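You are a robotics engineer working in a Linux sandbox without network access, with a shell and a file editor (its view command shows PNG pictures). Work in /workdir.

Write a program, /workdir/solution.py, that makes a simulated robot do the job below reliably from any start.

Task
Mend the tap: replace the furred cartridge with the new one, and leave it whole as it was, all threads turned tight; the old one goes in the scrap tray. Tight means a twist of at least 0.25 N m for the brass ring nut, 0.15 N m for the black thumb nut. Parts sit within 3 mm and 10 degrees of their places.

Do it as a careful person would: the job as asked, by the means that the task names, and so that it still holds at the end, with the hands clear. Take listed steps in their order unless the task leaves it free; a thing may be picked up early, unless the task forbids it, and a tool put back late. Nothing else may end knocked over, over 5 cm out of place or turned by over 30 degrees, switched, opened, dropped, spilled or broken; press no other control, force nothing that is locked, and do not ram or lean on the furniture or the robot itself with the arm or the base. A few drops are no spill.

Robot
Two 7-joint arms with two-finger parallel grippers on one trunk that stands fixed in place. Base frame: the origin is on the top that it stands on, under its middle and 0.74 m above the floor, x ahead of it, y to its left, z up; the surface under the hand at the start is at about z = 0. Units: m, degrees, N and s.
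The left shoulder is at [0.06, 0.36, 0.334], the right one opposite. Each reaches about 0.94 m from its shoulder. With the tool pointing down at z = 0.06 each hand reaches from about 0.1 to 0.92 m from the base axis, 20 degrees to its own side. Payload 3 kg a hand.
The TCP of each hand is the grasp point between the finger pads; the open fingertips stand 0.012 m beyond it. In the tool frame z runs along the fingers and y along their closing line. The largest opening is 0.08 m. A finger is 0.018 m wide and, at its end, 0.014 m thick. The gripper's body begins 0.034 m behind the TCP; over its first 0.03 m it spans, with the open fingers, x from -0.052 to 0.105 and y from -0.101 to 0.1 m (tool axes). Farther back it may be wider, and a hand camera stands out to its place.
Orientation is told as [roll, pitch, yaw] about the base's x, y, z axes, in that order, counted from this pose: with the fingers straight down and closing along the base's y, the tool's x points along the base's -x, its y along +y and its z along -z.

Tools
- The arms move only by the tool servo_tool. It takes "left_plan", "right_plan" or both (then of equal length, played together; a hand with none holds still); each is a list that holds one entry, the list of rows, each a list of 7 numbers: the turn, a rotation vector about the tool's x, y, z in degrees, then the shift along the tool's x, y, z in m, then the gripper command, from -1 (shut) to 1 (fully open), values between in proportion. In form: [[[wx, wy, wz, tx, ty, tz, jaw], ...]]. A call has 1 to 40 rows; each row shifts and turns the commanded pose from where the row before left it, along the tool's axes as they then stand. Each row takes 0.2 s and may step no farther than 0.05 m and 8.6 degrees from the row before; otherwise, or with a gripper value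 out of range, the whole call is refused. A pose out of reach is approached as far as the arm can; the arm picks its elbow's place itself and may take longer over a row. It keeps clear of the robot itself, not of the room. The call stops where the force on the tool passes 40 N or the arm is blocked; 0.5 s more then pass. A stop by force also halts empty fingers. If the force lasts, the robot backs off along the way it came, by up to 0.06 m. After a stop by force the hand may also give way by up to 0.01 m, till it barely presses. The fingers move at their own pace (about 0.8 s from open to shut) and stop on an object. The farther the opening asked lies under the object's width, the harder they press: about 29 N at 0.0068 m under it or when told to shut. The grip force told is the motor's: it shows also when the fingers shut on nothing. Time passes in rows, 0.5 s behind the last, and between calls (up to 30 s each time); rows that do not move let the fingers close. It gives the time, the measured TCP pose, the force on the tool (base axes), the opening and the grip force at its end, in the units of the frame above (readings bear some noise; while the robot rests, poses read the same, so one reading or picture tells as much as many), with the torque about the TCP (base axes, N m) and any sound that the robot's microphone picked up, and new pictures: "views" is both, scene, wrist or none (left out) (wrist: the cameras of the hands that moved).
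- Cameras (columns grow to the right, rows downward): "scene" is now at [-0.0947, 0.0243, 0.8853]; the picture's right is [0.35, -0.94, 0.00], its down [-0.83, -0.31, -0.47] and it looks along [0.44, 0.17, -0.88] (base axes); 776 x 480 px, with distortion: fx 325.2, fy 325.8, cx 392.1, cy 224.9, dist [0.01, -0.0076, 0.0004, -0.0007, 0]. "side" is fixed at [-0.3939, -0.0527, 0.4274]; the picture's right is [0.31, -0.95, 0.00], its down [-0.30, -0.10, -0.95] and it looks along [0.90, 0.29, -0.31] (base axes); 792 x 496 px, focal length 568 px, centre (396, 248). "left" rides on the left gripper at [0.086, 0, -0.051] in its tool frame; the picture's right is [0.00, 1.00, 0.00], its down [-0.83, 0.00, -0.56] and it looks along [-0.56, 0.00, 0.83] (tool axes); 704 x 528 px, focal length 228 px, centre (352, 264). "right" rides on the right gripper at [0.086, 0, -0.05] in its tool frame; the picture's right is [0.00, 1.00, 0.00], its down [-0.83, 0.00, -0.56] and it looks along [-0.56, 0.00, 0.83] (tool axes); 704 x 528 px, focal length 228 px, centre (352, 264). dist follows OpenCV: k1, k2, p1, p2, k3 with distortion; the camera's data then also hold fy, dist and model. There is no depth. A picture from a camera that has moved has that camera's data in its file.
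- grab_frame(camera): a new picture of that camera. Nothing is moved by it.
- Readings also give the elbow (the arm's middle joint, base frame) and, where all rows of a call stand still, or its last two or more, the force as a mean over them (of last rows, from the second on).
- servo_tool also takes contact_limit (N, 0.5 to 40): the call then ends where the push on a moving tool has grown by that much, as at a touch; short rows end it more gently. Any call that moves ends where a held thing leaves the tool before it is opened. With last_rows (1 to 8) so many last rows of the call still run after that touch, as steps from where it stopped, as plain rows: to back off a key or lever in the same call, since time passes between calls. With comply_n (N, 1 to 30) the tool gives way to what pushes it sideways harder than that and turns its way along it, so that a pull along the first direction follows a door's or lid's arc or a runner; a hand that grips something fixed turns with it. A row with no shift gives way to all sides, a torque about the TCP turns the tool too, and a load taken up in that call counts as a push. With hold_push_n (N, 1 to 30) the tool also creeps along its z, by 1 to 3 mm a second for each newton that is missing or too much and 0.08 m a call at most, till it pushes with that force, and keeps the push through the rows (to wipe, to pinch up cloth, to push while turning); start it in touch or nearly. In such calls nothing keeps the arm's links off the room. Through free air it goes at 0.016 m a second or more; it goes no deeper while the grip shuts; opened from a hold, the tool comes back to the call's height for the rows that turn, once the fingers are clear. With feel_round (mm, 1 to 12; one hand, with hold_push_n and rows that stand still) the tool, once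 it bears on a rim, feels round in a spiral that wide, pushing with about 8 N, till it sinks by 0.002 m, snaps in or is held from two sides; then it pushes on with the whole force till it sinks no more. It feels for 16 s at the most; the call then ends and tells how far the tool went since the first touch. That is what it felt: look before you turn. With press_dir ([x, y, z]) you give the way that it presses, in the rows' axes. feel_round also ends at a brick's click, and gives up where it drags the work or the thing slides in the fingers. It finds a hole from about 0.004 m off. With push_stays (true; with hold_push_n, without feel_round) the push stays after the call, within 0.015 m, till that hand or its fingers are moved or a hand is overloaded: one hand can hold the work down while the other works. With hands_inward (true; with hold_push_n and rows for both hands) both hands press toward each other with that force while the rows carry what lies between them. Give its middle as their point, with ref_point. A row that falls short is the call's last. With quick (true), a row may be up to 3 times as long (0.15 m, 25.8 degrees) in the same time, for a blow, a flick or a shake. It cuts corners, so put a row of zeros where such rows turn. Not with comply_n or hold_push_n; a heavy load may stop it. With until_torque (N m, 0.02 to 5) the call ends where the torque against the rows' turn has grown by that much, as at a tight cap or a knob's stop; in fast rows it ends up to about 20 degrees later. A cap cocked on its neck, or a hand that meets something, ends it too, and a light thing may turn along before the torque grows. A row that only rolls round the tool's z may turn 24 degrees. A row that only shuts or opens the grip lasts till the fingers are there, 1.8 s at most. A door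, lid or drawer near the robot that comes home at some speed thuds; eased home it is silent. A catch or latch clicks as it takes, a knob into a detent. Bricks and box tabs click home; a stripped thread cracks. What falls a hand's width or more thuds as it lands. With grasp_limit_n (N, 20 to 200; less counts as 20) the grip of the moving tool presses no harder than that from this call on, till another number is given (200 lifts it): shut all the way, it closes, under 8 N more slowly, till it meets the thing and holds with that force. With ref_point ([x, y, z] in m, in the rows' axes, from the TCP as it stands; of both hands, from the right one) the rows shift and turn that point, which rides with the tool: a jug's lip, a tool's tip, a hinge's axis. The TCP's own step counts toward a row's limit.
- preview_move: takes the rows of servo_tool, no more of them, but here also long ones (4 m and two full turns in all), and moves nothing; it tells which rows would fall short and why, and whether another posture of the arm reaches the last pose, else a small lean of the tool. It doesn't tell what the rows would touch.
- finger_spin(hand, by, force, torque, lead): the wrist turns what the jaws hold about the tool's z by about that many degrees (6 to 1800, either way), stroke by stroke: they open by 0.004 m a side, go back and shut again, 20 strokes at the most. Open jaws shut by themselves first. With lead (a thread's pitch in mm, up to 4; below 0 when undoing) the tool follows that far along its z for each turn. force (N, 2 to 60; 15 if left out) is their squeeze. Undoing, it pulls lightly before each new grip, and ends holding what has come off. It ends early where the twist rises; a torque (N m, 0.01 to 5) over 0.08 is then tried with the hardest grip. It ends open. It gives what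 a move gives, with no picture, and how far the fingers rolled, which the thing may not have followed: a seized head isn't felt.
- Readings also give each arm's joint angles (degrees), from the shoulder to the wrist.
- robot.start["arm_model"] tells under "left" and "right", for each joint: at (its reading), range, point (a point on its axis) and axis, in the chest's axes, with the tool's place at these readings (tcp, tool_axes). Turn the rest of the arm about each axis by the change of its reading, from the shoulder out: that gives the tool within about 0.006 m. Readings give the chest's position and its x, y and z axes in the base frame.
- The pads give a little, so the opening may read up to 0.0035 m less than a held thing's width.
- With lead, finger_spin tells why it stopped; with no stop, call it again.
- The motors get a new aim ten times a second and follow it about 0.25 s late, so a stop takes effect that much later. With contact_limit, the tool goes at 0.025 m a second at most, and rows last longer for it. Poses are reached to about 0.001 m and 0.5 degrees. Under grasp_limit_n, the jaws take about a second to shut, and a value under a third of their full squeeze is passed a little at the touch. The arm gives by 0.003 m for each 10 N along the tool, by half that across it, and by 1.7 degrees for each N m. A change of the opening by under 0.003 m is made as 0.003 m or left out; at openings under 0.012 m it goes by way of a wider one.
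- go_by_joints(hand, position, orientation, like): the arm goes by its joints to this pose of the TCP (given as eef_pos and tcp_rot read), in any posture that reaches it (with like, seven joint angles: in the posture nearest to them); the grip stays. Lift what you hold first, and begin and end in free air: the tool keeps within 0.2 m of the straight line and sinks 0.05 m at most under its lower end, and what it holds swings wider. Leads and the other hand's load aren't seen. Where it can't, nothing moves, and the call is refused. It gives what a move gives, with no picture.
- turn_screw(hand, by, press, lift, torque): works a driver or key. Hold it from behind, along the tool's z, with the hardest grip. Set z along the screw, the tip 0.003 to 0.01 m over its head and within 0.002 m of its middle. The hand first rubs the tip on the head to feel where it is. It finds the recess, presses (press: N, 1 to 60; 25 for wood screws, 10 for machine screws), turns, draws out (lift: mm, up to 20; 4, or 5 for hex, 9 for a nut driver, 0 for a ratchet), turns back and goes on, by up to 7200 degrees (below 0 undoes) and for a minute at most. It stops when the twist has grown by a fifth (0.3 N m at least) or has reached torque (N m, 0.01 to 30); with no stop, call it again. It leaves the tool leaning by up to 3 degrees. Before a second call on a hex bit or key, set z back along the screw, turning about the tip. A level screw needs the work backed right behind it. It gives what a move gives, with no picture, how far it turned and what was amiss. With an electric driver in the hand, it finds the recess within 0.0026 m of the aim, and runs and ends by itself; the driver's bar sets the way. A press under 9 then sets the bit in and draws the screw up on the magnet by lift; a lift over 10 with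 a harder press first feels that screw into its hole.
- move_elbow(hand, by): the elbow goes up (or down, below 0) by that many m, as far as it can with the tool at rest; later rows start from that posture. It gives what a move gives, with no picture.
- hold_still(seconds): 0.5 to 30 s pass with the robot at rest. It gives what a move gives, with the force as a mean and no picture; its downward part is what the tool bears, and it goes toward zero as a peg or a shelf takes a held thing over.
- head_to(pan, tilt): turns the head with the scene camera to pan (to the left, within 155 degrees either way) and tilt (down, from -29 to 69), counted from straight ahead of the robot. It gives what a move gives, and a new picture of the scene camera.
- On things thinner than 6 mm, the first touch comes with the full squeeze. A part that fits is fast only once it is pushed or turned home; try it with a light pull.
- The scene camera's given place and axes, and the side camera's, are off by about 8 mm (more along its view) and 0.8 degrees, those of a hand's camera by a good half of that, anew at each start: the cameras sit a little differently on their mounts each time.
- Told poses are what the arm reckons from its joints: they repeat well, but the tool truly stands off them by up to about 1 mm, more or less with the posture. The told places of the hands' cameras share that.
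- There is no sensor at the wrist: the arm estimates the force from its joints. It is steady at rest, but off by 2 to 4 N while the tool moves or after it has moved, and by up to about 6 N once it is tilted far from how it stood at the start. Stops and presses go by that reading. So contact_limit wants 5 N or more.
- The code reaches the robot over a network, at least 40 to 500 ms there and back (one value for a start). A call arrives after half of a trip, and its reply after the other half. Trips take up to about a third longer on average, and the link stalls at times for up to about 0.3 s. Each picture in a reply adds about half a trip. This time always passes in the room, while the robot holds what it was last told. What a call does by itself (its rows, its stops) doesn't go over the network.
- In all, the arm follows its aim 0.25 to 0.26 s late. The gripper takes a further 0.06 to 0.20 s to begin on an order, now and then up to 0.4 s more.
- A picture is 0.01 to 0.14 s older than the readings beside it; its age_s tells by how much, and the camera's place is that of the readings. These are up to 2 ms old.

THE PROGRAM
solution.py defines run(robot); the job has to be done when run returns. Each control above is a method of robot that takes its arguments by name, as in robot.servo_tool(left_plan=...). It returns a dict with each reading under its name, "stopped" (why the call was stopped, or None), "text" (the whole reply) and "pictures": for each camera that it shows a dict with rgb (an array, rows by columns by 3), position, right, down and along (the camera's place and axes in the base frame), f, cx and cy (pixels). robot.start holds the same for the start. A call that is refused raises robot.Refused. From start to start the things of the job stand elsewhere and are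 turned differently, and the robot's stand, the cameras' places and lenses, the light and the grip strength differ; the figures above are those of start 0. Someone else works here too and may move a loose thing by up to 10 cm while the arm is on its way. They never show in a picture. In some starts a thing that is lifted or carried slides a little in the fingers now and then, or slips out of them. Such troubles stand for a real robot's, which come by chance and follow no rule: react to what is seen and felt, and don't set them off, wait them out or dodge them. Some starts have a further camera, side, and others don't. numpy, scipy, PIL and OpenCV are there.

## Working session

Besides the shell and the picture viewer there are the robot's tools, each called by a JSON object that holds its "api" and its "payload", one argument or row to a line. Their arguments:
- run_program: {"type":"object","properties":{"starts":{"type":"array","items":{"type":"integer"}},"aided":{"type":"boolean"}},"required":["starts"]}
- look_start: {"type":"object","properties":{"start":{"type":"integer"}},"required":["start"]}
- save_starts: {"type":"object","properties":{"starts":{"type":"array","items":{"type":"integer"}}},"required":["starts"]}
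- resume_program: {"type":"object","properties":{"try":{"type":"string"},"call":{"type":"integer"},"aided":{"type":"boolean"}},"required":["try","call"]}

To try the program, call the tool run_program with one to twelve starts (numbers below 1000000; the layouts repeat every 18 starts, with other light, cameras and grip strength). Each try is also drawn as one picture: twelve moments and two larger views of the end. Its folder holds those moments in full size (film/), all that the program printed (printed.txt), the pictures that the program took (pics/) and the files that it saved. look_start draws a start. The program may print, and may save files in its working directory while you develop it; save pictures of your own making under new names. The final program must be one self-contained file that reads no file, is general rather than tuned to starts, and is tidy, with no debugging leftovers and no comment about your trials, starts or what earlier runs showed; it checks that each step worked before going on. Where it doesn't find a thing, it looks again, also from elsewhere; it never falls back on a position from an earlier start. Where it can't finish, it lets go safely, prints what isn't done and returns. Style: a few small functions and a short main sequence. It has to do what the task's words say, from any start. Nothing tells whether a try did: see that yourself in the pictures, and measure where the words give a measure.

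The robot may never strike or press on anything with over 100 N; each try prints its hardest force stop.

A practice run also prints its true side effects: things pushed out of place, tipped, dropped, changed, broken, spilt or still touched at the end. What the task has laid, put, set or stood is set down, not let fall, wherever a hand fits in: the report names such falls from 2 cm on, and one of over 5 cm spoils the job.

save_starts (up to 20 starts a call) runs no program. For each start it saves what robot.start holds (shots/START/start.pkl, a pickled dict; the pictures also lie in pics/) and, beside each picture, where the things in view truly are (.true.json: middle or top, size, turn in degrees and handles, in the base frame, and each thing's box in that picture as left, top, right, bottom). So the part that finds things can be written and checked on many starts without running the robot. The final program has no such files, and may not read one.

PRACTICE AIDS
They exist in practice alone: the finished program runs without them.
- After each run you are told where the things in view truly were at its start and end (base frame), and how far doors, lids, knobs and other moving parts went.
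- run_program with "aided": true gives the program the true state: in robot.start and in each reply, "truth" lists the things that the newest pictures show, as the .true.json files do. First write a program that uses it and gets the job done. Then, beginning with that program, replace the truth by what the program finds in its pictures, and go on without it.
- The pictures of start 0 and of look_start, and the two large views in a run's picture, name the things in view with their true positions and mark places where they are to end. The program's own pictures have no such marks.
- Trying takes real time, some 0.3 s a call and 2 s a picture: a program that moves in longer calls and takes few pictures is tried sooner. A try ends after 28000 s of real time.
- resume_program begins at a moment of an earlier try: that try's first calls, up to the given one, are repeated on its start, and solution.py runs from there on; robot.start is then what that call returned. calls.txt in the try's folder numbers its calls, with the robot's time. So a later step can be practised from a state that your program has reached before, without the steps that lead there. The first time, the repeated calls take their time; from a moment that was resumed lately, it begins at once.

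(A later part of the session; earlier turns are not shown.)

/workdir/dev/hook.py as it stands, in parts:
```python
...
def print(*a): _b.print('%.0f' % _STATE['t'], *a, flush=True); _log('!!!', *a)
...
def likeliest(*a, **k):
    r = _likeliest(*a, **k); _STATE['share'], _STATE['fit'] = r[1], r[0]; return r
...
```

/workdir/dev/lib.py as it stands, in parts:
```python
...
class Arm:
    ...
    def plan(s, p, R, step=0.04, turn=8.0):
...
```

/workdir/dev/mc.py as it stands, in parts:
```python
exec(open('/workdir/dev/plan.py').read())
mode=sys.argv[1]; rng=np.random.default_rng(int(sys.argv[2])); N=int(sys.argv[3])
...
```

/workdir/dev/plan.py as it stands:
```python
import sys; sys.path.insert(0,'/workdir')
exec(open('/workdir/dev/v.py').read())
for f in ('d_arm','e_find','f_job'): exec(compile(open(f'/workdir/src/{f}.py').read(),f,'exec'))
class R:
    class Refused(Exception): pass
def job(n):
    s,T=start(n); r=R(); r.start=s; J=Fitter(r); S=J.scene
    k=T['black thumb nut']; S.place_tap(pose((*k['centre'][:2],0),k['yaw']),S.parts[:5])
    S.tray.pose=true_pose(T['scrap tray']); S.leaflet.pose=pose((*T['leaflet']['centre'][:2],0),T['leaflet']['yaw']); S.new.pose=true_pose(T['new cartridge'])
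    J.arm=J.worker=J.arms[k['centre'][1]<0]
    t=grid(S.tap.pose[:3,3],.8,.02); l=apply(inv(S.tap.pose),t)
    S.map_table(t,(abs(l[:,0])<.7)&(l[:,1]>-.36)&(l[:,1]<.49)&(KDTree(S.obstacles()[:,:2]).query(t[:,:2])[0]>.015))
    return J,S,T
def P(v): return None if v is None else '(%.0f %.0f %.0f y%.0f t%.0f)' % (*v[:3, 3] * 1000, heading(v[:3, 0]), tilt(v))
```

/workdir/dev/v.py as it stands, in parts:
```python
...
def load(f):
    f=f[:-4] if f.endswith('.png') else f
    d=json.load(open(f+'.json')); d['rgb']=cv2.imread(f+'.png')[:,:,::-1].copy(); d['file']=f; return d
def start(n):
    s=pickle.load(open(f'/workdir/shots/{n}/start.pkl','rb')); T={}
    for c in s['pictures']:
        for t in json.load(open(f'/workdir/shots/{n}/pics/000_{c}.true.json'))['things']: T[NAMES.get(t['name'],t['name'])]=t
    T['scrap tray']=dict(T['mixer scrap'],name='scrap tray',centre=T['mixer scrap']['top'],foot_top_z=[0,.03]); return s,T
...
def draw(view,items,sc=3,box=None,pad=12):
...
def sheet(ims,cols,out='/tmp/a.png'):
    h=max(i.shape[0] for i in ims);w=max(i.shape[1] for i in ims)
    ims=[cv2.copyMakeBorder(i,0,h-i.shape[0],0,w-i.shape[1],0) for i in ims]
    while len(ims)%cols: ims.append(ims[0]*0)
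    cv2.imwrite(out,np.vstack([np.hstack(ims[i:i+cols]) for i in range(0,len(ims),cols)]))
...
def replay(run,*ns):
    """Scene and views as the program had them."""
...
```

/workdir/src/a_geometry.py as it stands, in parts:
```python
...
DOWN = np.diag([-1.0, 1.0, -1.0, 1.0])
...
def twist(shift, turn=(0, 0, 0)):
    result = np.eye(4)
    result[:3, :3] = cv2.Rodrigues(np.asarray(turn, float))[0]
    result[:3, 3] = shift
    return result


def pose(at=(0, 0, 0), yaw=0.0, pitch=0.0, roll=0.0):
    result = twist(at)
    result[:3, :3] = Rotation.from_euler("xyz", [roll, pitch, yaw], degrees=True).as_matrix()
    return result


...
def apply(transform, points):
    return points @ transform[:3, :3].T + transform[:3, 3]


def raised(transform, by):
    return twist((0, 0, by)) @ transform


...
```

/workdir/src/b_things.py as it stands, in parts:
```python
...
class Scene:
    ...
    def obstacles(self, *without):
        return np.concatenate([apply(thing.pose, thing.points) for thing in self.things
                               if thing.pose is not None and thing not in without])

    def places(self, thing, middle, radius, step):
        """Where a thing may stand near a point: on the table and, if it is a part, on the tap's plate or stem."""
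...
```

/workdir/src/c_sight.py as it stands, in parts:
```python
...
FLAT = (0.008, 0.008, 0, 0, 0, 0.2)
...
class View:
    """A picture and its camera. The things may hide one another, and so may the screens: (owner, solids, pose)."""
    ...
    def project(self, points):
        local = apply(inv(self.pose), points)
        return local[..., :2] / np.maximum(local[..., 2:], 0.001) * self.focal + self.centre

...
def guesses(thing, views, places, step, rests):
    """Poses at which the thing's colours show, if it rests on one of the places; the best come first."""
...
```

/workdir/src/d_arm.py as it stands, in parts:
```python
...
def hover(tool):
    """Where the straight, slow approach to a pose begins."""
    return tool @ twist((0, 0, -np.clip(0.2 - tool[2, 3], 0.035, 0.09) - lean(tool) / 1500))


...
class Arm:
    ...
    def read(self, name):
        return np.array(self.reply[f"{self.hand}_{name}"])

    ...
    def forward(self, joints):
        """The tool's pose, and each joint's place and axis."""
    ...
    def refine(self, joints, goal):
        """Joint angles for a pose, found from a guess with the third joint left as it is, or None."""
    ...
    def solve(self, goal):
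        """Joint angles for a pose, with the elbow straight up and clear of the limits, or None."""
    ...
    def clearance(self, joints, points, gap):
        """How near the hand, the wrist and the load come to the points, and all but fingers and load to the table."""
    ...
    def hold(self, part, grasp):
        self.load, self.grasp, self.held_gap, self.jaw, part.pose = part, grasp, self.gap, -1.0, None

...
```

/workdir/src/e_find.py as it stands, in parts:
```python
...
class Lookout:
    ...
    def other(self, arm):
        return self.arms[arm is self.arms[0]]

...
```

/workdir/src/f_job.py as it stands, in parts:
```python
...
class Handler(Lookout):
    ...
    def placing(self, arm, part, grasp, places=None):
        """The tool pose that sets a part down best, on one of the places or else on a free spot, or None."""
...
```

```bash
cd /workdir; for s in 103 113 115; do echo == $s; head -22 runs/018_start$s/log.txt | cut -c1-200; done; python3 - <<'E'
import pickle,numpy as np
for n in (13,5,7,9,3):
    s=pickle.load(open(f'/workdir/shots/{n}/start.pkl','rb'))
    for h in ('left','right'): print(n,h,s[h+'_eef_pos'],s[h+'_joint angles'],s[h+'_elbow'])
E
```

```text
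== 103
    0  survey
    0   = recognise tap (312.6 -188.1 0.0 y-44 t0) share 0.68  cpu 2.8
    6   . l joints (424.9 63.8 582.8 y148 t1) gap 79.9 F [1.2, 2.0, 0.3] q [36, -13, 3, 96, 0, 96, 6] like [39, -19, 0, 96, 0, 103, 0] stopped (left hand): the force on the tool passed its limit at 84
    6  !!! Trying again: the left hand was stopped (stopped (left hand): the force on the tool passed its limit at 84 N (the readings are from after the stop); the commanded pose is now the measured o
    6  recover
    6  survey
    6   = recognise tap (312.4 -188.3 0.0 y-44 t0) share 0.68  cpu 3.3
   10   . l joints (421.8 65.8 584.2 y147 t1) gap 79.9 F [1.6, 1.7, 0.1] q [36, -14, 3, 96, 0, 96, 6] like [39, -19, 0, 96, 0, 103, 0] stopped (left hand): the arm was blocked (hand on something outsi
   10  !!! Trying again: the left hand was stopped (stopped (left hand): the arm was blocked (hand on something outside); the commanded pose is now the measured one).
   10  recover
   10  survey
   10   = recognise tap (312.4 -188.3 0.0 y-44 t0) share 0.68  cpu 3.4
   15   . l joints (410.1 75.6 594.2 y145 t1) gap 79.9 F [0.3, 0.3, 0.0] q [36, -16, 3, 97, 0, 98, 3] like [39, -19, 0, 96, 0, 103, 0] stopped (left hand): the arm was blocked; the commanded pose is n
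   15  !!! Trying again: the left hand was stopped (stopped (left hand): the arm was blocked; the commanded pose is now the measured one).
   15  recover
   15  survey
   15   = recognise tap (312.4 -188.3 0.0 y-44 t0) share 0.68  cpu 3.1
   20   . l joints (404.1 80.0 600.5 y144 t0) gap 79.9 F [0.2, 0.6, -2.0] q [36, -16, 3, 96, 0, 100, 2] like [39, -19, 0, 96, 0, 103, 0] stopped (left hand): the arm was blocked; the commanded pose is
   20  !!! Trying again: the left hand was stopped (stopped (left hand): the arm was blocked; the commanded pose is now the measured one).
   20  recover
   20  survey
   20   = recognise tap (312.4 -188.3 0.0 y-44 t0) share 0.68  cpu 3.3
== 113
    0  survey
    0   = recognise tap (376.5 257.8 0.0 y-135 t0) share 0.62  cpu 2.7
    6   . r joints (404.0 -78.9 599.9 y-143 t0) gap 80.0 F [-0.4, 1.4, 1.5] q [38, -16, 1, 97, 0, 99, 2] like [39, -19, 0, 96, 0, 103, 0] stopped (right hand): the arm was blocked; the commanded pose 
    6  !!! Trying again: the right hand was stopped (stopped (right hand): the arm was blocked; the commanded pose is now the measured one).
    6  recover
    6  survey
    6   = recognise tap (376.1 258.1 0.0 y-134 t0) share 0.62  cpu 2.9
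   10   . r joints (389.4 -90.6 614.7 y-141 t0) gap 80.0 F [0.8, 0.0, 0.7] q [38, -18, 1, 96, 0, 102, 0] like [39, -19, 0, 96, 0, 103, 0] stopped (right hand): the arm was blocked; the commanded pose 
   10  !!! Trying again: the right hand was stopped (stopped (right hand): the arm was blocked; the commanded pose is now the measured one).
   10  recover
   10  survey
   10   = recognise tap (376.1 258.1 0.0 y-134 t0) share 0.62  cpu 3.2
   10   calibrate
   18    . l joints (376.2 258.4 340.4 y-118 t0) gap 80.0 F [1.2, 1.0, -1.3] q [18, -40, 0, 154, 0, 66, 80] like [18, -40, 0, 154, 0, 66, 80]  
   18    look v001
   22    . l joints (375.8 258.4 340.3 y117 t0) gap 80.0 F [1.1, -0.2, -0.3] q [18, -40, 0, 154, 0, 66, -45] like [18, -40, 0, 154, 0, 66, -45]  
   22    look v002
   27    . l joints (375.9 258.2 340.3 y-8 t0) gap 80.0 F [1.1, 0.3, 1.5] q [18, -40, 0, 154, 0, 66, -170] like [18, -40, 0, 154, 0, 66, -170]  
   27    look v003
   27    = recognise leaflet (639.5 129.0 0.0 y-148 t0) share 0.47  cpu 2.2
   31    . l joints (376.3 258.2 210.3 y-8 t0) gap 80.0 F [1.2, 1.8, 0.7] q [19, -27, -1, 166, -1, 41, -169] like [18, -27, 0, 166, 0, 41, -170]  
   31    look v004
== 115
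    0  survey
    0   = recognise tap (378.9 250.7 0.0 y-133 t0) share 0.61  cpu 2.7
    6   . r joints (427.9 -65.8 579.1 y-148 t0) gap 80.2 F [-2.3, -2.4, -0.1] q [34, -13, 4, 96, 1, 96, 6] like [38, -19, 0, 96, 0, 103, 0] stopped (right hand): the arm was blocked; the commanded pos
    6  !!! Trying again: the right hand was stopped (stopped (right hand): the arm was blocked; the commanded pose is now the measured one).
    6  recover
    6  survey
    6   = recognise tap (378.4 250.0 0.0 y-134 t0) share 0.61  cpu 3.0
   10   . r joints (422.4 -69.0 580.0 y-147 t0) gap 80.2 F [0.6, -1.8, -1.1] q [34, -14, 4, 97, 1, 97, 5] like [38, -19, 0, 96, 0, 103, 0] stopped (right hand): the arm was blocked (hand on something 
   10  !!! Trying again: the right hand was stopped (stopped (right hand): the arm was blocked (hand on something outside); the commanded pose is now the measured one).
   10  recover
   10  survey
   10   = recognise tap (378.4 250.0 0.0 y-134 t0) share 0.61  cpu 3.2
   14   . r joints (416.2 -72.5 580.6 y-146 t2) gap 80.2 F [-1.9, -0.6, -1.2] q [34, -14, 4, 97, 1, 99, 4] like [38, -19, 0, 96, 0, 103, 0] stopped (right hand): the arm was blocked (hand on something
   14  !!! Trying again: the right hand was stopped (stopped (right hand): the arm was blocked (hand on something outside); the commanded pose is now the measured one).
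   14  recover
   14  survey
   14   = recognise tap (378.4 250.0 0.0 y-134 t0) share 0.61  cpu 3.2
   19   . r joints (409.6 -75.2 582.1 y-145 t2) gap 80.2 F [-1.1, -0.9, -1.6] q [34, -14, 4, 97, 1, 100, 3] like [38, -19, 0, 96, 0, 103, 0] stopped (right hand): the arm was blocked; the commanded po
   19  !!! Trying again: the right hand was stopped (stopped (right hand): the arm was blocked; the commanded pose is now the measured one).
   19  recover
   19  survey
   19   = recognise tap (378.4 250.0 0.0 y-134 t0) share 0.61  cpu 3.4
13 left [0.4843, -0.026, 0.3691] [37.4, 3.1, 5.0, 109.2, -0.3, 67.8, 42.8] [0.134, 0.294, 0.6449]
13 right [0.4493, -0.5158, 0.387] [-19.6, -24.7, -1.9, 135.8, -0.9, 68.8, -21.0] [0.0062, -0.3429, 0.656]
5 left [0.3641, 0.468, 0.4287] [-13.0, -43.7, -4.9, 143.3, -3.5, 80.3, -16.0] [-0.096, 0.3312, 0.619]
5 right [0.5511, 0.099, 0.3344] [39.3, 22.1, 4.6, 88.0, -1.9, 69.9, 44.2] [0.207, -0.231, 0.5958]
7 left [0.3598, 0.5088, 0.4352] [-24.0, -41.2, -1.8, 140.9, -1.2, 80.2, -25.1] [-0.0742, 0.303, 0.6259]
7 right [0.5938, 0.0751, 0.3301] [35.9, 25.6, 4.2, 83.4, -1.9, 71.1, 40.3] [0.227, -0.232, 0.5829]
9 left [0.4627, 0.4867, 0.359] [-15.6, -23.1, -1.7, 138.6, -0.7, 64.5, -16.9] [0.0128, 0.3491, 0.6569]
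9 right [0.4812, 0.0633, 0.367] [15.2, 8.4, 31.8, 104.1, -4.8, 68.8, 48.5] [0.16, -0.2882, 0.6359]
3 left [0.481, -0.0611, 0.3496] [-8.8, 13.4, 58.1, 106.1, -12.4, 67.2, 53.4] [0.1851, 0.308, 0.631]
3 right [0.3793, -0.5308, 0.4144] [-24.7, -36.0, -2.8, 140.6, -1.7, 75.3, -26.5] [-0.0501, -0.314, 0.6379]
```

```bash
cd /workdir && ls runs/018_start115/film runs/018_start115/pics | head -40 | tr '\n' ' '; cat > /tmp/s.py <<'E'
exec(open('/workdir/dev/v.py').read())
ims=[]
for r in (115,103,113):
    fs=sorted(glob.glob(f'/workdir/runs/018_start{r}/film/*.png')); ims.append(cv2.imread(fs[2 if r!=113 else 0]))
for n in (7,13,5):
    f=f'/workdir/shots/{n}/pics/000_side.png'
    if os.path.exists(f): ims.append(cv2.resize(cv2.imread(f),(640,400)))
sheet(ims,3)
E
python3 /tmp/s.py; ls shots/*/pics/000_side.png
```

```text
runs/018_start115/film: 00_0s.png 01_6s.png 02_6s.png 03_14s.png 04_23s.png 05_23s.png 06_35s.png 07_35s.png 08_43s.png 09_51s.png 10_51s.png 11_55s.png  runs/018_start115/pics: 000_left.json 000_left.png 000_right.json 000_right.png 000_scene.json 000_scene.png 000_side.json 000_side.png 012_left.json 012_left.png 014_left.json 014_left.png 017_left.json 017_left.png 019_left.json 019_left.png 022_left.json 022_left.png 024_left.json 024_left.png shots/0/pics/000_side.png
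shots/1/pics/000_side.png
shots/10/pics/000_side.png
shots/11/pics/000_side.png
shots/12/pics/000_side.png
shots/13/pics/000_side.png
shots/14/pics/000_side.png
shots/15/pics/000_side.png
shots/16/pics/000_side.png
shots/17/pics/000_side.png
shots/2/pics/000_side.png
shots/3/pics/000_side.png
shots/4/pics/000_side.png
shots/5/pics/000_side.png
shots/6/pics/000_side.png
shots/7/pics/000_side.png
shots/8/pics/000_side.png
shots/9/pics/000_side.png
```

View /tmp/a.png

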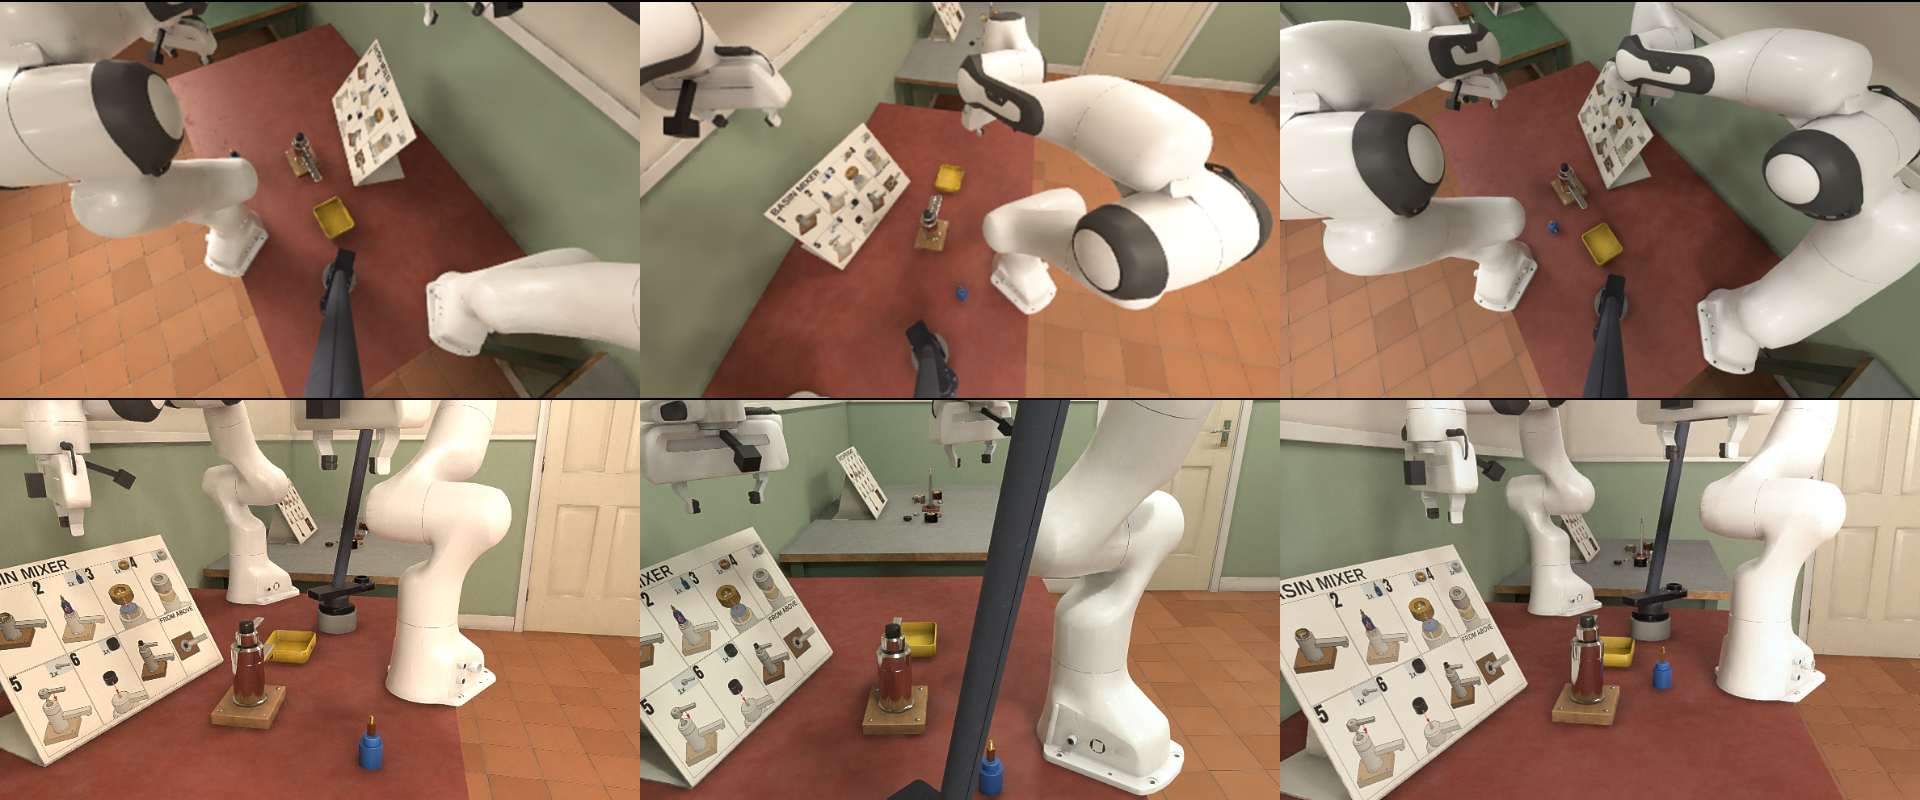

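```bash
cd /workdir && cat > /tmp/s.py <<'E'
exec(open('/workdir/dev/v.py').read())
a=cv2.imread('/workdir/shots/5/pics/000_side.png'); b=cv2.imread('/workdir/shots/13/pics/000_side.png')
ims=[]
for n,im,nrm in ((5,a,np.array([1,-1,0])/2**.5),(13,b,np.array([1,1,0])/2**.5)):
    s,T=start(n); v=View(s['pictures']['side'],[]); along=np.cross(nrm,Z)
    print(v.pose[:3,3],v.pose[:3,2])
    for d,z,c in ((.58,0,(0,255,0)),(.58,.4,(255,0,0)),(.58,.5,(0,0,255))):
        pts=np.array([d*nrm+z*Z+t*along for t in np.arange(-2.5,2.5,.05)]); pts=pts[apply(inv(v.pose),pts)[:,2]>.1]
        for u in v.project(pts): cv2.circle(im,tuple(u.round().astype(int)),1,c,-1)
    ims.append(im[:260,:520])
sheet([cv2.resize(i,None,fx=1.6,fy=1.6) for i in ims],2)
E
python3 /tmp/s.py; f() { n=$(grep -n "$2" runs/018_start$1/log.txt | head -1 | cut -d: -f1); sed -n "$((n-$3)),$((n+$4))p" runs/018_start$1/log.txt | cut -c1-170; }; echo == 106; f 106 'no free way' 8 3; echo == 107; f 107 'no free way' 8 6; echo == 113; f 113 'did not get' 24 1; echo == 100; f 100 slipped 4 14
```

```text
[0.874  0.9328 0.3982] [-0.5905 -0.7717 -0.2363]
[-0.3009  0.297   0.5178] [ 0.6461 -0.6633 -0.3775]
== 106
  496      look v035
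  496     = confirm new cartridge@(339.3 377.2 0.0 y53 t0)  share 0.55  cpu 0.3
  501     . l creep (338.2 376.9 59.5 y143 t15) gap 30.6 F [-0.1, 1.1, 0.9] q [-1, 2, -2, 168, -25, 23, -16]   
  502     . l rows (340.0 377.3 59.6 y144 t15) gap 30.6 F [-0.9, 1.4, 0.1] q [-1, 3, -2, 168, -26, 24, -15]   
  503     . l rows (339.3 377.5 60.1 y143 t15) gap 30.6 F [-0.7, 0.3, 0.0] q [-1, 2, -2, 168, -24, 24, -17]   
  504     . l rows (340.2 377.1 62.4 y143 t15) gap 8.7 F [-1.2, 0.4, 8.0] q [-1, 2, -2, 168, -24, 24, -17]   
  507     . l rows (360.3 361.4 157.4 y143 t15) gap 8.7 F [-0.8, 1.2, -1.0] q [3, -17, 0, 165, -12, 45, -25]   
  507    put
  507  !!! Trying again: there is no free way for the hand.
  507  recover
  509   . l rows (371.2 354.0 207.4 y143 t15) gap 8.7 F [0.0, 1.4, -1.3] q [4, -23, 0, 161, -9, 56, -26]   
  509   put
== 107
  544       . l rows (550.7 30.1 246.0 y-24 t0) gap 30.5 F [-0.7, 0.6, 2.0] q [33, 13, 1, 115, 0, 52, -170]   
  544       look v041
  548       . l joints (550.5 30.6 225.2 y101 t0) gap 30.5 F [-0.3, 0.4, 1.9] q [35, 14, -2, 116, 0, 49, -45] like [34, 14, 0, 116, 0, 49, -45]  
  549       . l rows (551.3 30.7 205.8 y101 t0) gap 30.5 F [-0.4, -0.2, 1.4] q [35, 16, -1, 117, 1, 47, -46]   
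  549       look v042
  553       . l joints (551.0 30.9 246.3 y-134 t0) gap 30.5 F [0.1, 0.5, 0.7] q [36, 12, -2, 116, 1, 52, 80] like [34, 13, 0, 115, 0, 52, 80]  
  553       look v043
  553       = recognise furred cartridge None share 0.25  cpu 6.8
  553  !!! Trying again: there is no free way for the hand.
  553  recover
  562   . l rows (551.0 31.0 246.2 y-134 t0) gap 52.4 F [0.0, 0.6, 0.8] q [36, 12, -2, 116, 1, 52, 79]   
  563   . l rows (550.5 31.2 281.4 y-134 t0) gap 52.4 F [-0.3, -0.5, 0.3] q [35, 10, -2, 113, 0, 56, 80]   
  563   search furred cartridge [551, 31, 246]
  564    . l joints (550.7 31.0 340.0 y-134 t0) gap 52.4 F [-0.6, 0.0, 0.8] q [35, 7, -2, 109, 0, 64, 80] like [34, 7, 0, 108, 0, 65, 80]  
  564    look v044
== 113
  491    . l rows (374.7 248.6 199.6 y135 t0) gap 8.6 F [1.4, -0.4, -2.1] q [18, -25, 1, 166, 1, 39, -26]   
  494   . l joints (184.1 70.4 156.7 y72 t0) gap 8.6 F [2.4, 0.2, -1.1] q [66, -20, 1, 171, 0, 29, -42] like [67, -20, 0, 171, 0, 29, -41]  
  494    look v028
  494   = confirm scrap tray@(183.4 70.8 0.0 y45 t0)  share 0.82  cpu 0.2
  494   put [[183, 71, 4]]
  500    . l creep (183.7 70.9 68.5 y72 t0) gap 8.6 F [0.8, -0.1, 0.3] q [65, 2, 2, 170, -1, 7, -40]  stopped in row 19 (left hand): the force on the tool changed by as m
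  501    . l rows (183.6 70.9 68.4 y72 t0) gap 30.4 F [2.2, 1.4, 0.7] q [65, 2, 1, 170, -1, 7, -40]   
  504    . l rows (183.4 70.9 158.9 y72 t0) gap 30.4 F [0.4, -1.1, -2.1] q [65, -21, 2, 171, 1, 30, -42]   
  504     look v029
  504    = confirm furred cartridge@(183.5 71.2 0.0 y162 t0)  share 0.60  cpu 0.2
  504  fit_on new cartridge@(202.7 253.8 0.0 y-52 t0)
  504   relay new cartridge@(202.7 253.8 0.0 y-52 t0)
  504    take new cartridge@(202.7 253.8 0.0 y-52 t0)
  504     any_grip new cartridge@(202.7 253.8 0.0 y-52 t0) None
  504     = any_grip new cartridge@(202.7 253.8 0.0 y-52 t0) [left (202.7 253.8 60.0 y128 t135) 0.009] share 0.60  cpu 0.4
  506     . l rows (183.5 70.7 158.8 y72 t0) gap 30.4 F [0.5, -1.1, -1.9] q [65, -21, 2, 171, 1, 30, -42]   
  508     . l joints (254.2 186.8 144.2 y127 t45) gap 30.4 F [0.3, -1.0, -0.1] q [47, 0, -2, 151, -5, 74, -4] like [45, 0, 0, 151, -5, 74, -4]  
  508      look v030
  508     = confirm new cartridge@(202.6 254.1 0.0 y-49 t0)  share 0.60  cpu 0.5
  510     . l rows (258.5 189.9 146.0 y132 t45) gap 30.4 F [-1.3, -1.8, 0.4] q [46, 0, -3, 150, -4, 74, -2]   
  516     . l creep (202.5 254.2 60.5 y131 t45) gap 30.4 F [1.2, -1.6, 2.2] q [44, 7, -3, 164, -6, 53, -2]   
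  517     . l rows (202.5 254.1 60.7 y131 t45) gap 30.4 F [1.1, -1.6, 2.1] q [44, 7, -3, 164, -6, 53, -2]   
  518     . l rows (202.7 253.9 59.8 y132 t45) gap 30.4 F [0.5, -1.2, 1.6] q [45, 8, -3, 164, -6, 53, -2]   
  519     . l rows (202.6 253.9 59.7 y132 t45) gap 21.9 F [0.4, -1.2, 1.6] q [45, 8, -3, 164, -6, 53, -2]   
  519  !!! Trying again: the jaws did not get what they were to take.
  519  recover
== 100
  221    put
  223     . r joints (315.0 -92.7 197.9 y59 t5) gap 23.9 F [-2.1, -0.5, -1.5] q [70, -20, -25, 161, -22, 37, -176] like [70, -20, -25, 161, -22, 37, -176]  
  225     . r joints (236.7 10.5 104.1 y36 t0) gap 23.9 F [-0.7, -0.3, 1.2] q [70, 5, -6, 154, 1, 20, -153] like [65, 5, 0, 154, 0, 21, -151]  
  229     . r creep (236.9 11.4 29.5 y36 t0) gap 0.0 F [0.5, -1.0, 1.9] q [64, 20, 0, 152, -1, 9, -151]  stopped in row 17 (right hand): the held thing left the tool; the
  229  !!! Trying again: the black thumb nut slipped.
  229  recover
  231   . r rows (236.8 11.4 29.5 y36 t0) gap 0.0 F [0.8, -0.9, 1.1] q [64, 20, 0, 152, -1, 9, -151]   
  232   . r rows (236.8 11.4 29.4 y36 t0) gap 22.1 F [0.5, -0.9, 0.7] q [64, 20, 0, 152, -1, 9, -151]   
  235   . r rows (236.8 11.4 119.7 y36 t0) gap 22.1 F [0.0, 0.0, 0.5] q [62, 2, 2, 154, 0, 24, -151]   
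  235   search black thumb nut [237, 11, 30]
```

View /tmp/a.png

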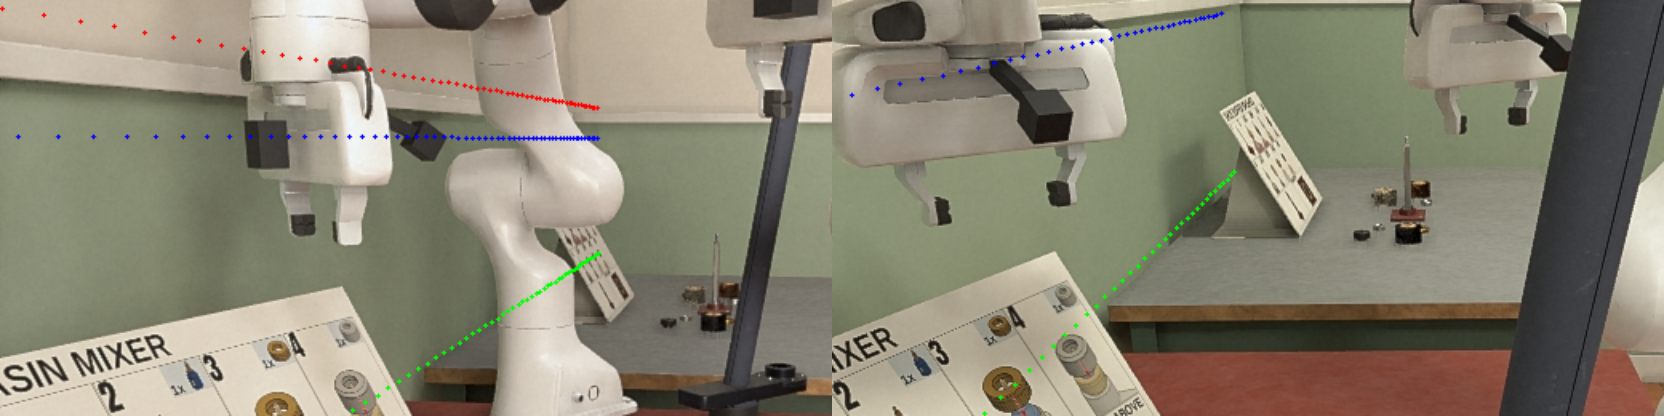

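```bash
cd /workdir && grep -v '^ *[0-9]* *\. \|look v' runs/018_start107/log.txt | sed -n '/scrap furred/,$p' | head -24 | cut -c1-150; cat >> dev/plan.py <<'E'
def state(run,v,layout,ql=None,qr=None):
    """The job as it stood at a picture, with the arms at these joints."""
    J,_,T=job(layout); S0=J.scene; S,vs=replay(run,v); S.table,S.sides=S0.table,S0.sides; J.scene=S
    if S.wall.pose is None: S.wall.pose=S0.wall.pose
    for a,q in zip(J.arms,(ql,qr)): put_arm(a,a.solve(a.parking) if q is None else np.array(q,float))
    return J,S,vs
def put_arm(a,q,gap=None):
    t=a.forward(q)[0]; a.reply=dict(a.reply); h=a.hand
    a.reply[h+'_joint angles']=q; a.reply[h+'_eef_pos']=t[:3,3]; a.reply[h+'_tcp_rot']=Rotation.from_matrix((t@DOWN)[:3,:3]).as_euler('xyz',degrees=True)
    if gap is not None: a.reply[h+'_finger_gap']=gap
E
cat > /tmp/s.py <<'E'
exec(open('/workdir/dev/plan.py').read())
J,S,vs=state('018_start106',35,16,ql=[3,-17,0,165,-12,45,-25]); a=J.worker; put_arm(a,a.read('joint angles'),.0087)
a.hold(S.new,inv(raised(a.pose,0)@twist((0,0,.1)))@S.new.pose)
g=J.placing(a,a.load,a.grasp); print(P(g),P(hover(g)),a.solve(hover(g)))
pts=np.r_[S.obstacles(),J.other(a).points_at_rest]
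for h in np.arange(.1,.6,.05):
    first,last=[raised(e,max(0,h-e[2,3])) for e in (a.pose,hover(g))]
    b,e=a.refine(a.read('joint angles'),first),a.solve(last)
    print(round(h,2),b is not None,e is not None, None if b is None or e is None else np.round([a.clearance(q,pts,a.gap) for q in np.linspace(b,e,10)],3))
J,_,_=job(0)
for run,n in (('018_start101',11),('018_start102',12),('018_start104',14),('018_start114',6),('018_start113',5),('018_start112',4)):
  for ns in ((1,2,3),(1,2,3,4,5,6)):
    S,vs=replay(run,*ns); J.scene=S; S.leaflet.pose=None; th=S.leaflet; step=th.size/20
    g=guesses(th,vs,S.places(th,S.tap.pose[:3,3],.6,step),step,th.rests); tr=job(n)[1].leaflet.pose
    w,sh=likeliest(th,g[:6],vs,FLAT); print(run,P(tr),P(g[0]),P(w),round(sh,2),'from truth',round(likeliest(th,[tr],vs,FLAT)[1],2))
E
python3 /tmp/s.py
```

```text
  451  scrap furred cartridge@(339.1 212.2 78.0 y-135 t0)
  451   take furred cartridge@(339.1 212.2 78.0 y-135 t0) [[148, 35, 4]]
  455    = confirm furred cartridge@(339.1 212.2 80.2 y-135 t0)  share 0.62  cpu 0.3
  465   = confirm scrap tray@(146.6 34.7 0.0 y45 t0)  share 0.63  cpu 0.2
  465   put [[147, 35, 4]]
  475    find furred cartridge@(148.3 34.5 10.3 y108 t15) [160, 39, 56]
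  475     inspect furred cartridge@(148.3 34.5 10.3 y108 t15) [160, 39, 56]
  485      = recognise furred cartridge None share 0.00  cpu 0.1
  485     search furred cartridge [160, 39, 56]
  495      inspect furred cartridge [276, 197, 18]
  510       = recognise furred cartridge None share 0.21  cpu 7.8
  510      inspect furred cartridge [388, -126, 17]
  531       = recognise furred cartridge None share 0.28  cpu 6.8
  531      inspect furred cartridge [551, 31, 17]
  553       = recognise furred cartridge None share 0.25  cpu 6.8
  553  !!! Trying again: there is no free way for the hand.
  553  recover
  563   search furred cartridge [551, 31, 246]
  572    inspect furred cartridge [423, -88, 17]
  589     = recognise furred cartridge None share 0.27  cpu 6.8
  589    inspect furred cartridge [563, 51, 17]
  609     = recognise furred cartridge None share 0.21  cpu 6.0
  609    inspect furred cartridge [629, 107, 17]
  627     = recognise furred cartridge None share 0.33  cpu 6.8
(260 -130 61 y72 t165) (252 -154 158 y72 t165) [ 71.84850239  19.86743228   0.         117.28572617 -10.66905452
  55.52656887 -29.10888907]
0.1 True True [ 0.078  0.064  0.04   0.028  0.052  0.006 -0.007 -0.005  0.021  0.034]
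0.15 True True [ 0.078  0.064  0.04   0.028  0.052  0.006 -0.007 -0.005  0.021  0.034]
0.2 True True [0.106 0.08  0.063 0.056 0.074 0.029 0.    0.    0.03  0.044]
0.25 True True [0.17  0.113 0.105 0.104 0.099 0.054 0.015 0.001 0.047 0.055]
0.3 True True [0.198 0.216 0.185 0.138 0.092 0.049 0.005 0.002 0.031 0.055]
0.35 True True [ 0.229  0.206  0.164  0.114  0.061  0.014 -0.029 -0.048 -0.     0.03 ]
0.4 True True [ 0.233  0.195  0.154  0.102  0.044 -0.015 -0.055 -0.068 -0.039 -0.007]
0.45 True True [ 0.229  0.193  0.152  0.101  0.043 -0.017 -0.058 -0.065 -0.063 -0.028]
0.5 True True [ 0.228  0.192  0.151  0.1    0.041 -0.021 -0.064 -0.065 -0.059 -0.052]
0.55 True True [ 0.23   0.195  0.152  0.1    0.041 -0.022 -0.065 -0.066 -0.059 -0.057]
018_start101 (606 57 0 y-140 t0) (614 70 0 y-140 t0) (611 59 0 y-140 t0) 0.37 from truth 0.39
018_start101 (606 57 0 y-140 t0) (614 70 0 y-140 t0) (609 62 0 y-143 t0) 0.36 from truth 0.43
018_start102 (676 70 0 y-136 t0) (668 53 0 y-130 t0) (669 66 0 y-137 t0) 0.39 from truth 0.39
018_start102 (676 70 0 y-136 t0) (668 53 0 y-130 t0) (669 65 0 y-137 t0) 0.41 from truth 0.42
018_start104 (581 60 0 y-123 t0) (584 63 0 y-120 t0) (583 60 0 y-121 t0) 0.36 from truth 0.36
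018_start104 (581 60 0 y-123 t0) (584 63 0 y-120 t0) (582 61 -0 y-125 t0) 0.4 from truth 0.37
018_start114 (582 -22 0 y-26 t0) (581 -3 0 y-30 t0) (584 -20 0 y-25 t0) 0.34 from truth 0.41
018_start114 (582 -22 0 y-26 t0) (581 -30 0 y-20 t0) (584 -17 -0 y-26 t0) 0.38 from truth 0.38
018_start113 (637 130 0 y-148 t0) (642 125 0 y-150 t0) (640 129 -0 y-148 t0) 0.47 from truth 0.47
018_start113 (637 130 0 y-148 t0) (642 125 0 y-150 t0) (640 127 0 y-148 t0) 0.48 from truth 0.48
018_start112 (616 125 0 y-128 t0) (612 127 0 y-130 t0) (616 122 0 y-128 t0) 0.47 from truth 0.48
018_start112 (616 125 0 y-128 t0) (612 127 0 y-130 t0) (615 121 0 y-128 t0) 0.49 from truth 0.49
```

```bash
cd /workdir && f() { n=$(grep -n "$2" runs/018_start$1/log.txt | head -1 | cut -d: -f1); sed -n "$((n-$3)),$((n+$4))p" runs/018_start$1/log.txt | cut -c1-190; }; f 105 'slid in' 9 16; grep -v '^ *[0-9]* *\. \|look v' runs/018_start105/log.txt | tail -32 | cut -c1-130; f 106 'slipped' 5 6
cat > /tmp/s.py <<'E'
exec(open('/workdir/dev/plan.py').read())
ims=[]
for run,n in (('018_start104',14),('018_start114',6)):
    S,vs=replay(run,1,2,3); S.leaflet.pose=None; tr=job(n)[1].leaflet.pose
    for v in vs: ims.append(cv2.resize(draw(v,[(S.leaflet,tr)],2,box=(0,0,704,528)),None,fx=.42,fy=.42,interpolation=cv2.INTER_AREA))
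sheet(ims,3)
E
python3 /tmp/s.py
```

```text
  546    = confirm brass ring nut@(382.6 -553.3 0.1 y-45 t0)  share 0.73  cpu 0.2
  551    . r creep (383.2 -552.5 19.2 y-117 t0) gap 69.5 F [0.5, -0.7, 1.4] q [-31, 19, 0, 157, 1, 4, -94]   
  552    . r rows (382.7 -553.5 19.4 y-117 t0) gap 69.5 F [-0.7, 0.0, 0.4] q [-31, 19, 0, 157, 1, 4, -95]   
  554    . r rows (382.8 -553.4 19.3 y-117 t0) gap 47.9 F [-1.0, 0.1, 0.5] q [-31, 19, 0, 157, 1, 4, -95]   
  557    . r rows (382.8 -553.0 109.6 y-117 t0) gap 47.9 F [-0.3, -0.9, -2.5] q [-30, 0, 0, 161, 0, 20, -94]   
  559   . r joints (405.7 -352.5 161.8 y-81 t0) gap 47.9 F [0.7, -2.6, 0.0] q [2, -16, -1, 166, 0, 30, -98] like [1, -15, 0, 166, 0, 30, -98]  
  561   . r joints (317.8 -191.0 199.8 y-45 t0) gap 47.9 F [0.0, -2.1, -0.4] q [34, -31, 0, 171, 0, 40, -102] like [33, -31, 0, 171, 0, 40, -102]  
  561   look v036
  561   = grasp [-0.4  0.1  3. ] tilt 0.7 turn 0.7 share 0.61 (317.8 -191.0 180.8 y27 t0) 
  561  !!! Trying again: the brass ring nut slid in the fingers.
  561  recover
  563   . r rows (317.8 -191.3 234.6 y-45 t0) gap 47.9 F [-1.6, -0.3, -2.2] q [34, -36, -1, 168, 0, 48, -102]   
  563   put
  565    . r joints (411.6 -350.2 181.9 y-76 t0) gap 40.6 F [-1.1, 0.2, 0.9] q [2, -18, 0, 164, 0, 34, -102] like [2, -18, 0, 164, 0, 34, -102]  
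  565  !!! Trying again: the brass ring nut slipped.
  565  recover
  565   . r rows (411.5 -350.2 181.3 y-76 t0) gap 12.8 F [-1.5, -1.3, 2.3] q [2, -18, 0, 164, 0, 34, -102]  stopped in row 1 (right hand): the held thing left the tool; the commanded pose is
  567   . r rows (412.0 -350.7 216.3 y-76 t0) gap 0.0 F [0.2, -0.8, 0.1] q [2, -24, 0, 162, 0, 41, -102]   
  567  !!! Trying again: the brass ring nut slipped.
  567  recover
  568   . r rows (410.9 -350.0 216.3 y-76 t0) gap 0.0 F [-0.4, -1.1, 0.0] q [2, -24, 0, 163, 0, 41, -102]   
  569   . r rows (410.9 -350.0 216.2 y-76 t0) gap 21.9 F [-0.3, -1.1, 0.0] q [2, -24, 0, 163, 0, 41, -102]   
  571   . r rows (411.5 -350.4 251.8 y-76 t0) gap 21.9 F [0.7, -1.8, -1.4] q [2, -29, 0, 160, 0, 48, -102]   
  571   search brass ring nut [412, -351, 216]
  573    . r joints (412.3 -350.7 339.6 y-9 t0) gap 21.9 F [-1.1, -1.4, -2.0] q [4, -36, -2, 151, -1, 64, -169] like [2, -36, 0, 151, 0, 64, -170]  
  573    look v037
  596     = recognise brass ring nut (373.3 -296.2 16.7 y-45 t180) share 0.58  cpu 6.6
  596  fit_on brass ring nut@(373.3 -296.2 16.7 y-45 t180)
  596   relay brass ring nut@(373.3 -296.2 16.7 y-45 t180)
  609    calibrate
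  630    = calibrate (-3.6 -6.0 -8.2 y-0 t0) None share 0.58  cpu 3.9
  630    take brass ring nut@(373.3 -296.2 16.7 y-45 t180)
  630     any_grip brass ring nut@(373.3 -296.2 16.7 y-45 t180) None
  630     = any_grip brass ring nut@(373.3 -296.2 16.7 y-45 t180) None share 0.58  cpu 0.8
  630     push brass ring nut@(373.3 -296.2 16.7 y-45 t180) nudges
  660      find brass ring nut@(373.3 -296.2 16.7 y-45 t180) [381, -273, 9]
  660       inspect brass ring nut@(373.3 -296.2 16.7 y-45 t180) [381, -273, 9]
  671        = recognise brass ring nut (377.6 -285.5 16.7 y-45 t180) share 0.66  cpu 6.4
  671  !!! Trying again: there was no room to take the brass ring nut.
  671  recover
  681  fit_on brass ring nut@(377.6 -285.5 16.7 y-45 t180)
  681   relay brass ring nut@(377.6 -285.5 16.7 y-45 t180)
  681    take brass ring nut@(377.6 -285.5 16.7 y-45 t180)
  681     any_grip brass ring nut@(377.6 -285.5 16.7 y-45 t180) None
  681     = any_grip brass ring nut@(377.6 -285.5 16.7 y-45 t180) None share 0.66  cpu 0.7
  681     push brass ring nut@(377.6 -285.5 16.7 y-45 t180) nudges
  708      find brass ring nut@(377.6 -285.5 16.7 y-45 t180) [385, -262, 9]
  708       inspect brass ring nut@(377.6 -285.5 16.7 y-45 t180) [385, -262, 9]
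  720        = recognise brass ring nut (381.7 -275.7 16.7 y-45 t180) share 0.61  cpu 5.1
  720  !!! Trying again: there was no room to take the brass ring nut.
  720  recover
  728  fit_on brass ring nut@(381.7 -275.7 16.7 y-45 t180)
  728   relay brass ring nut@(381.7 -275.7 16.7 y-45 t180)
  728    take brass ring nut@(381.7 -275.7 16.7 y-45 t180)
  728     any_grip brass ring nut@(381.7 -275.7 16.7 y-45 t180) None
  728     = any_grip brass ring nut@(381.7 -275.7 16.7 y-45 t180) None share 0.61  cpu 0.7
  728     push brass ring nut@(381.7 -275.7 16.7 y-45 t180) nudges
  728  !!! Stopped: no hand can get at the brass ring nut. Not done: fit on the brass ring nut, fit on the chrome cover, fit on th
  271     . l rows (339.2 212.7 199.6 y-153 t0) gap 55.0 F [0.0, 0.9, 0.5] q [27, -29, 1, 170, 1, 39, 54]   ['heard: pop']
  271    put
  272     . l rows (338.8 212.8 225.4 y-153 t0) gap 55.0 F [-0.2, 1.1, 0.2] q [27, -33, 1, 168, 1, 45, 54]   
  274     . l joints (513.2 457.1 224.6 y-126 t0) gap 55.0 F [0.9, 0.1, 0.3] q [-10, -5, -2, 142, 0, 43, 42] like [-12, -5, 0, 142, 0, 43, 42]  
  276     . l rows (513.1 457.1 145.6 y-126 t0) gap 0.0 F [0.0, 0.0, 0.8] q [-10, 5, -2, 145, 1, 30, 42]  stopped in row 8 (left hand): the held thing left the tool; the commanded pose is no
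  276  !!! Trying again: the chrome cover slipped.
  276  recover
  278   . l rows (513.0 457.1 145.5 y-126 t0) gap 0.0 F [0.0, -0.2, 0.8] q [-10, 5, -2, 145, 1, 30, 42]   
  279   . l rows (513.0 457.1 145.5 y-126 t0) gap 22.0 F [0.0, -0.1, 0.7] q [-10, 5, -2, 145, 1, 30, 42]   
  280   . l rows (513.0 457.1 200.7 y-126 t0) gap 22.0 F [0.4, 0.6, -0.1] q [-10, -2, -2, 143, 0, 39, 42]   
  280   search chrome cover [513, 457, 146]
  282    . l joints (513.1 457.1 339.5 y-88 t0) gap 22.0 F [0.3, 0.6, 0.7] q [-13, -15, 1, 134, 0, 61, 80] like [-12, -15, 0, 134, 0, 61, 80]  
```

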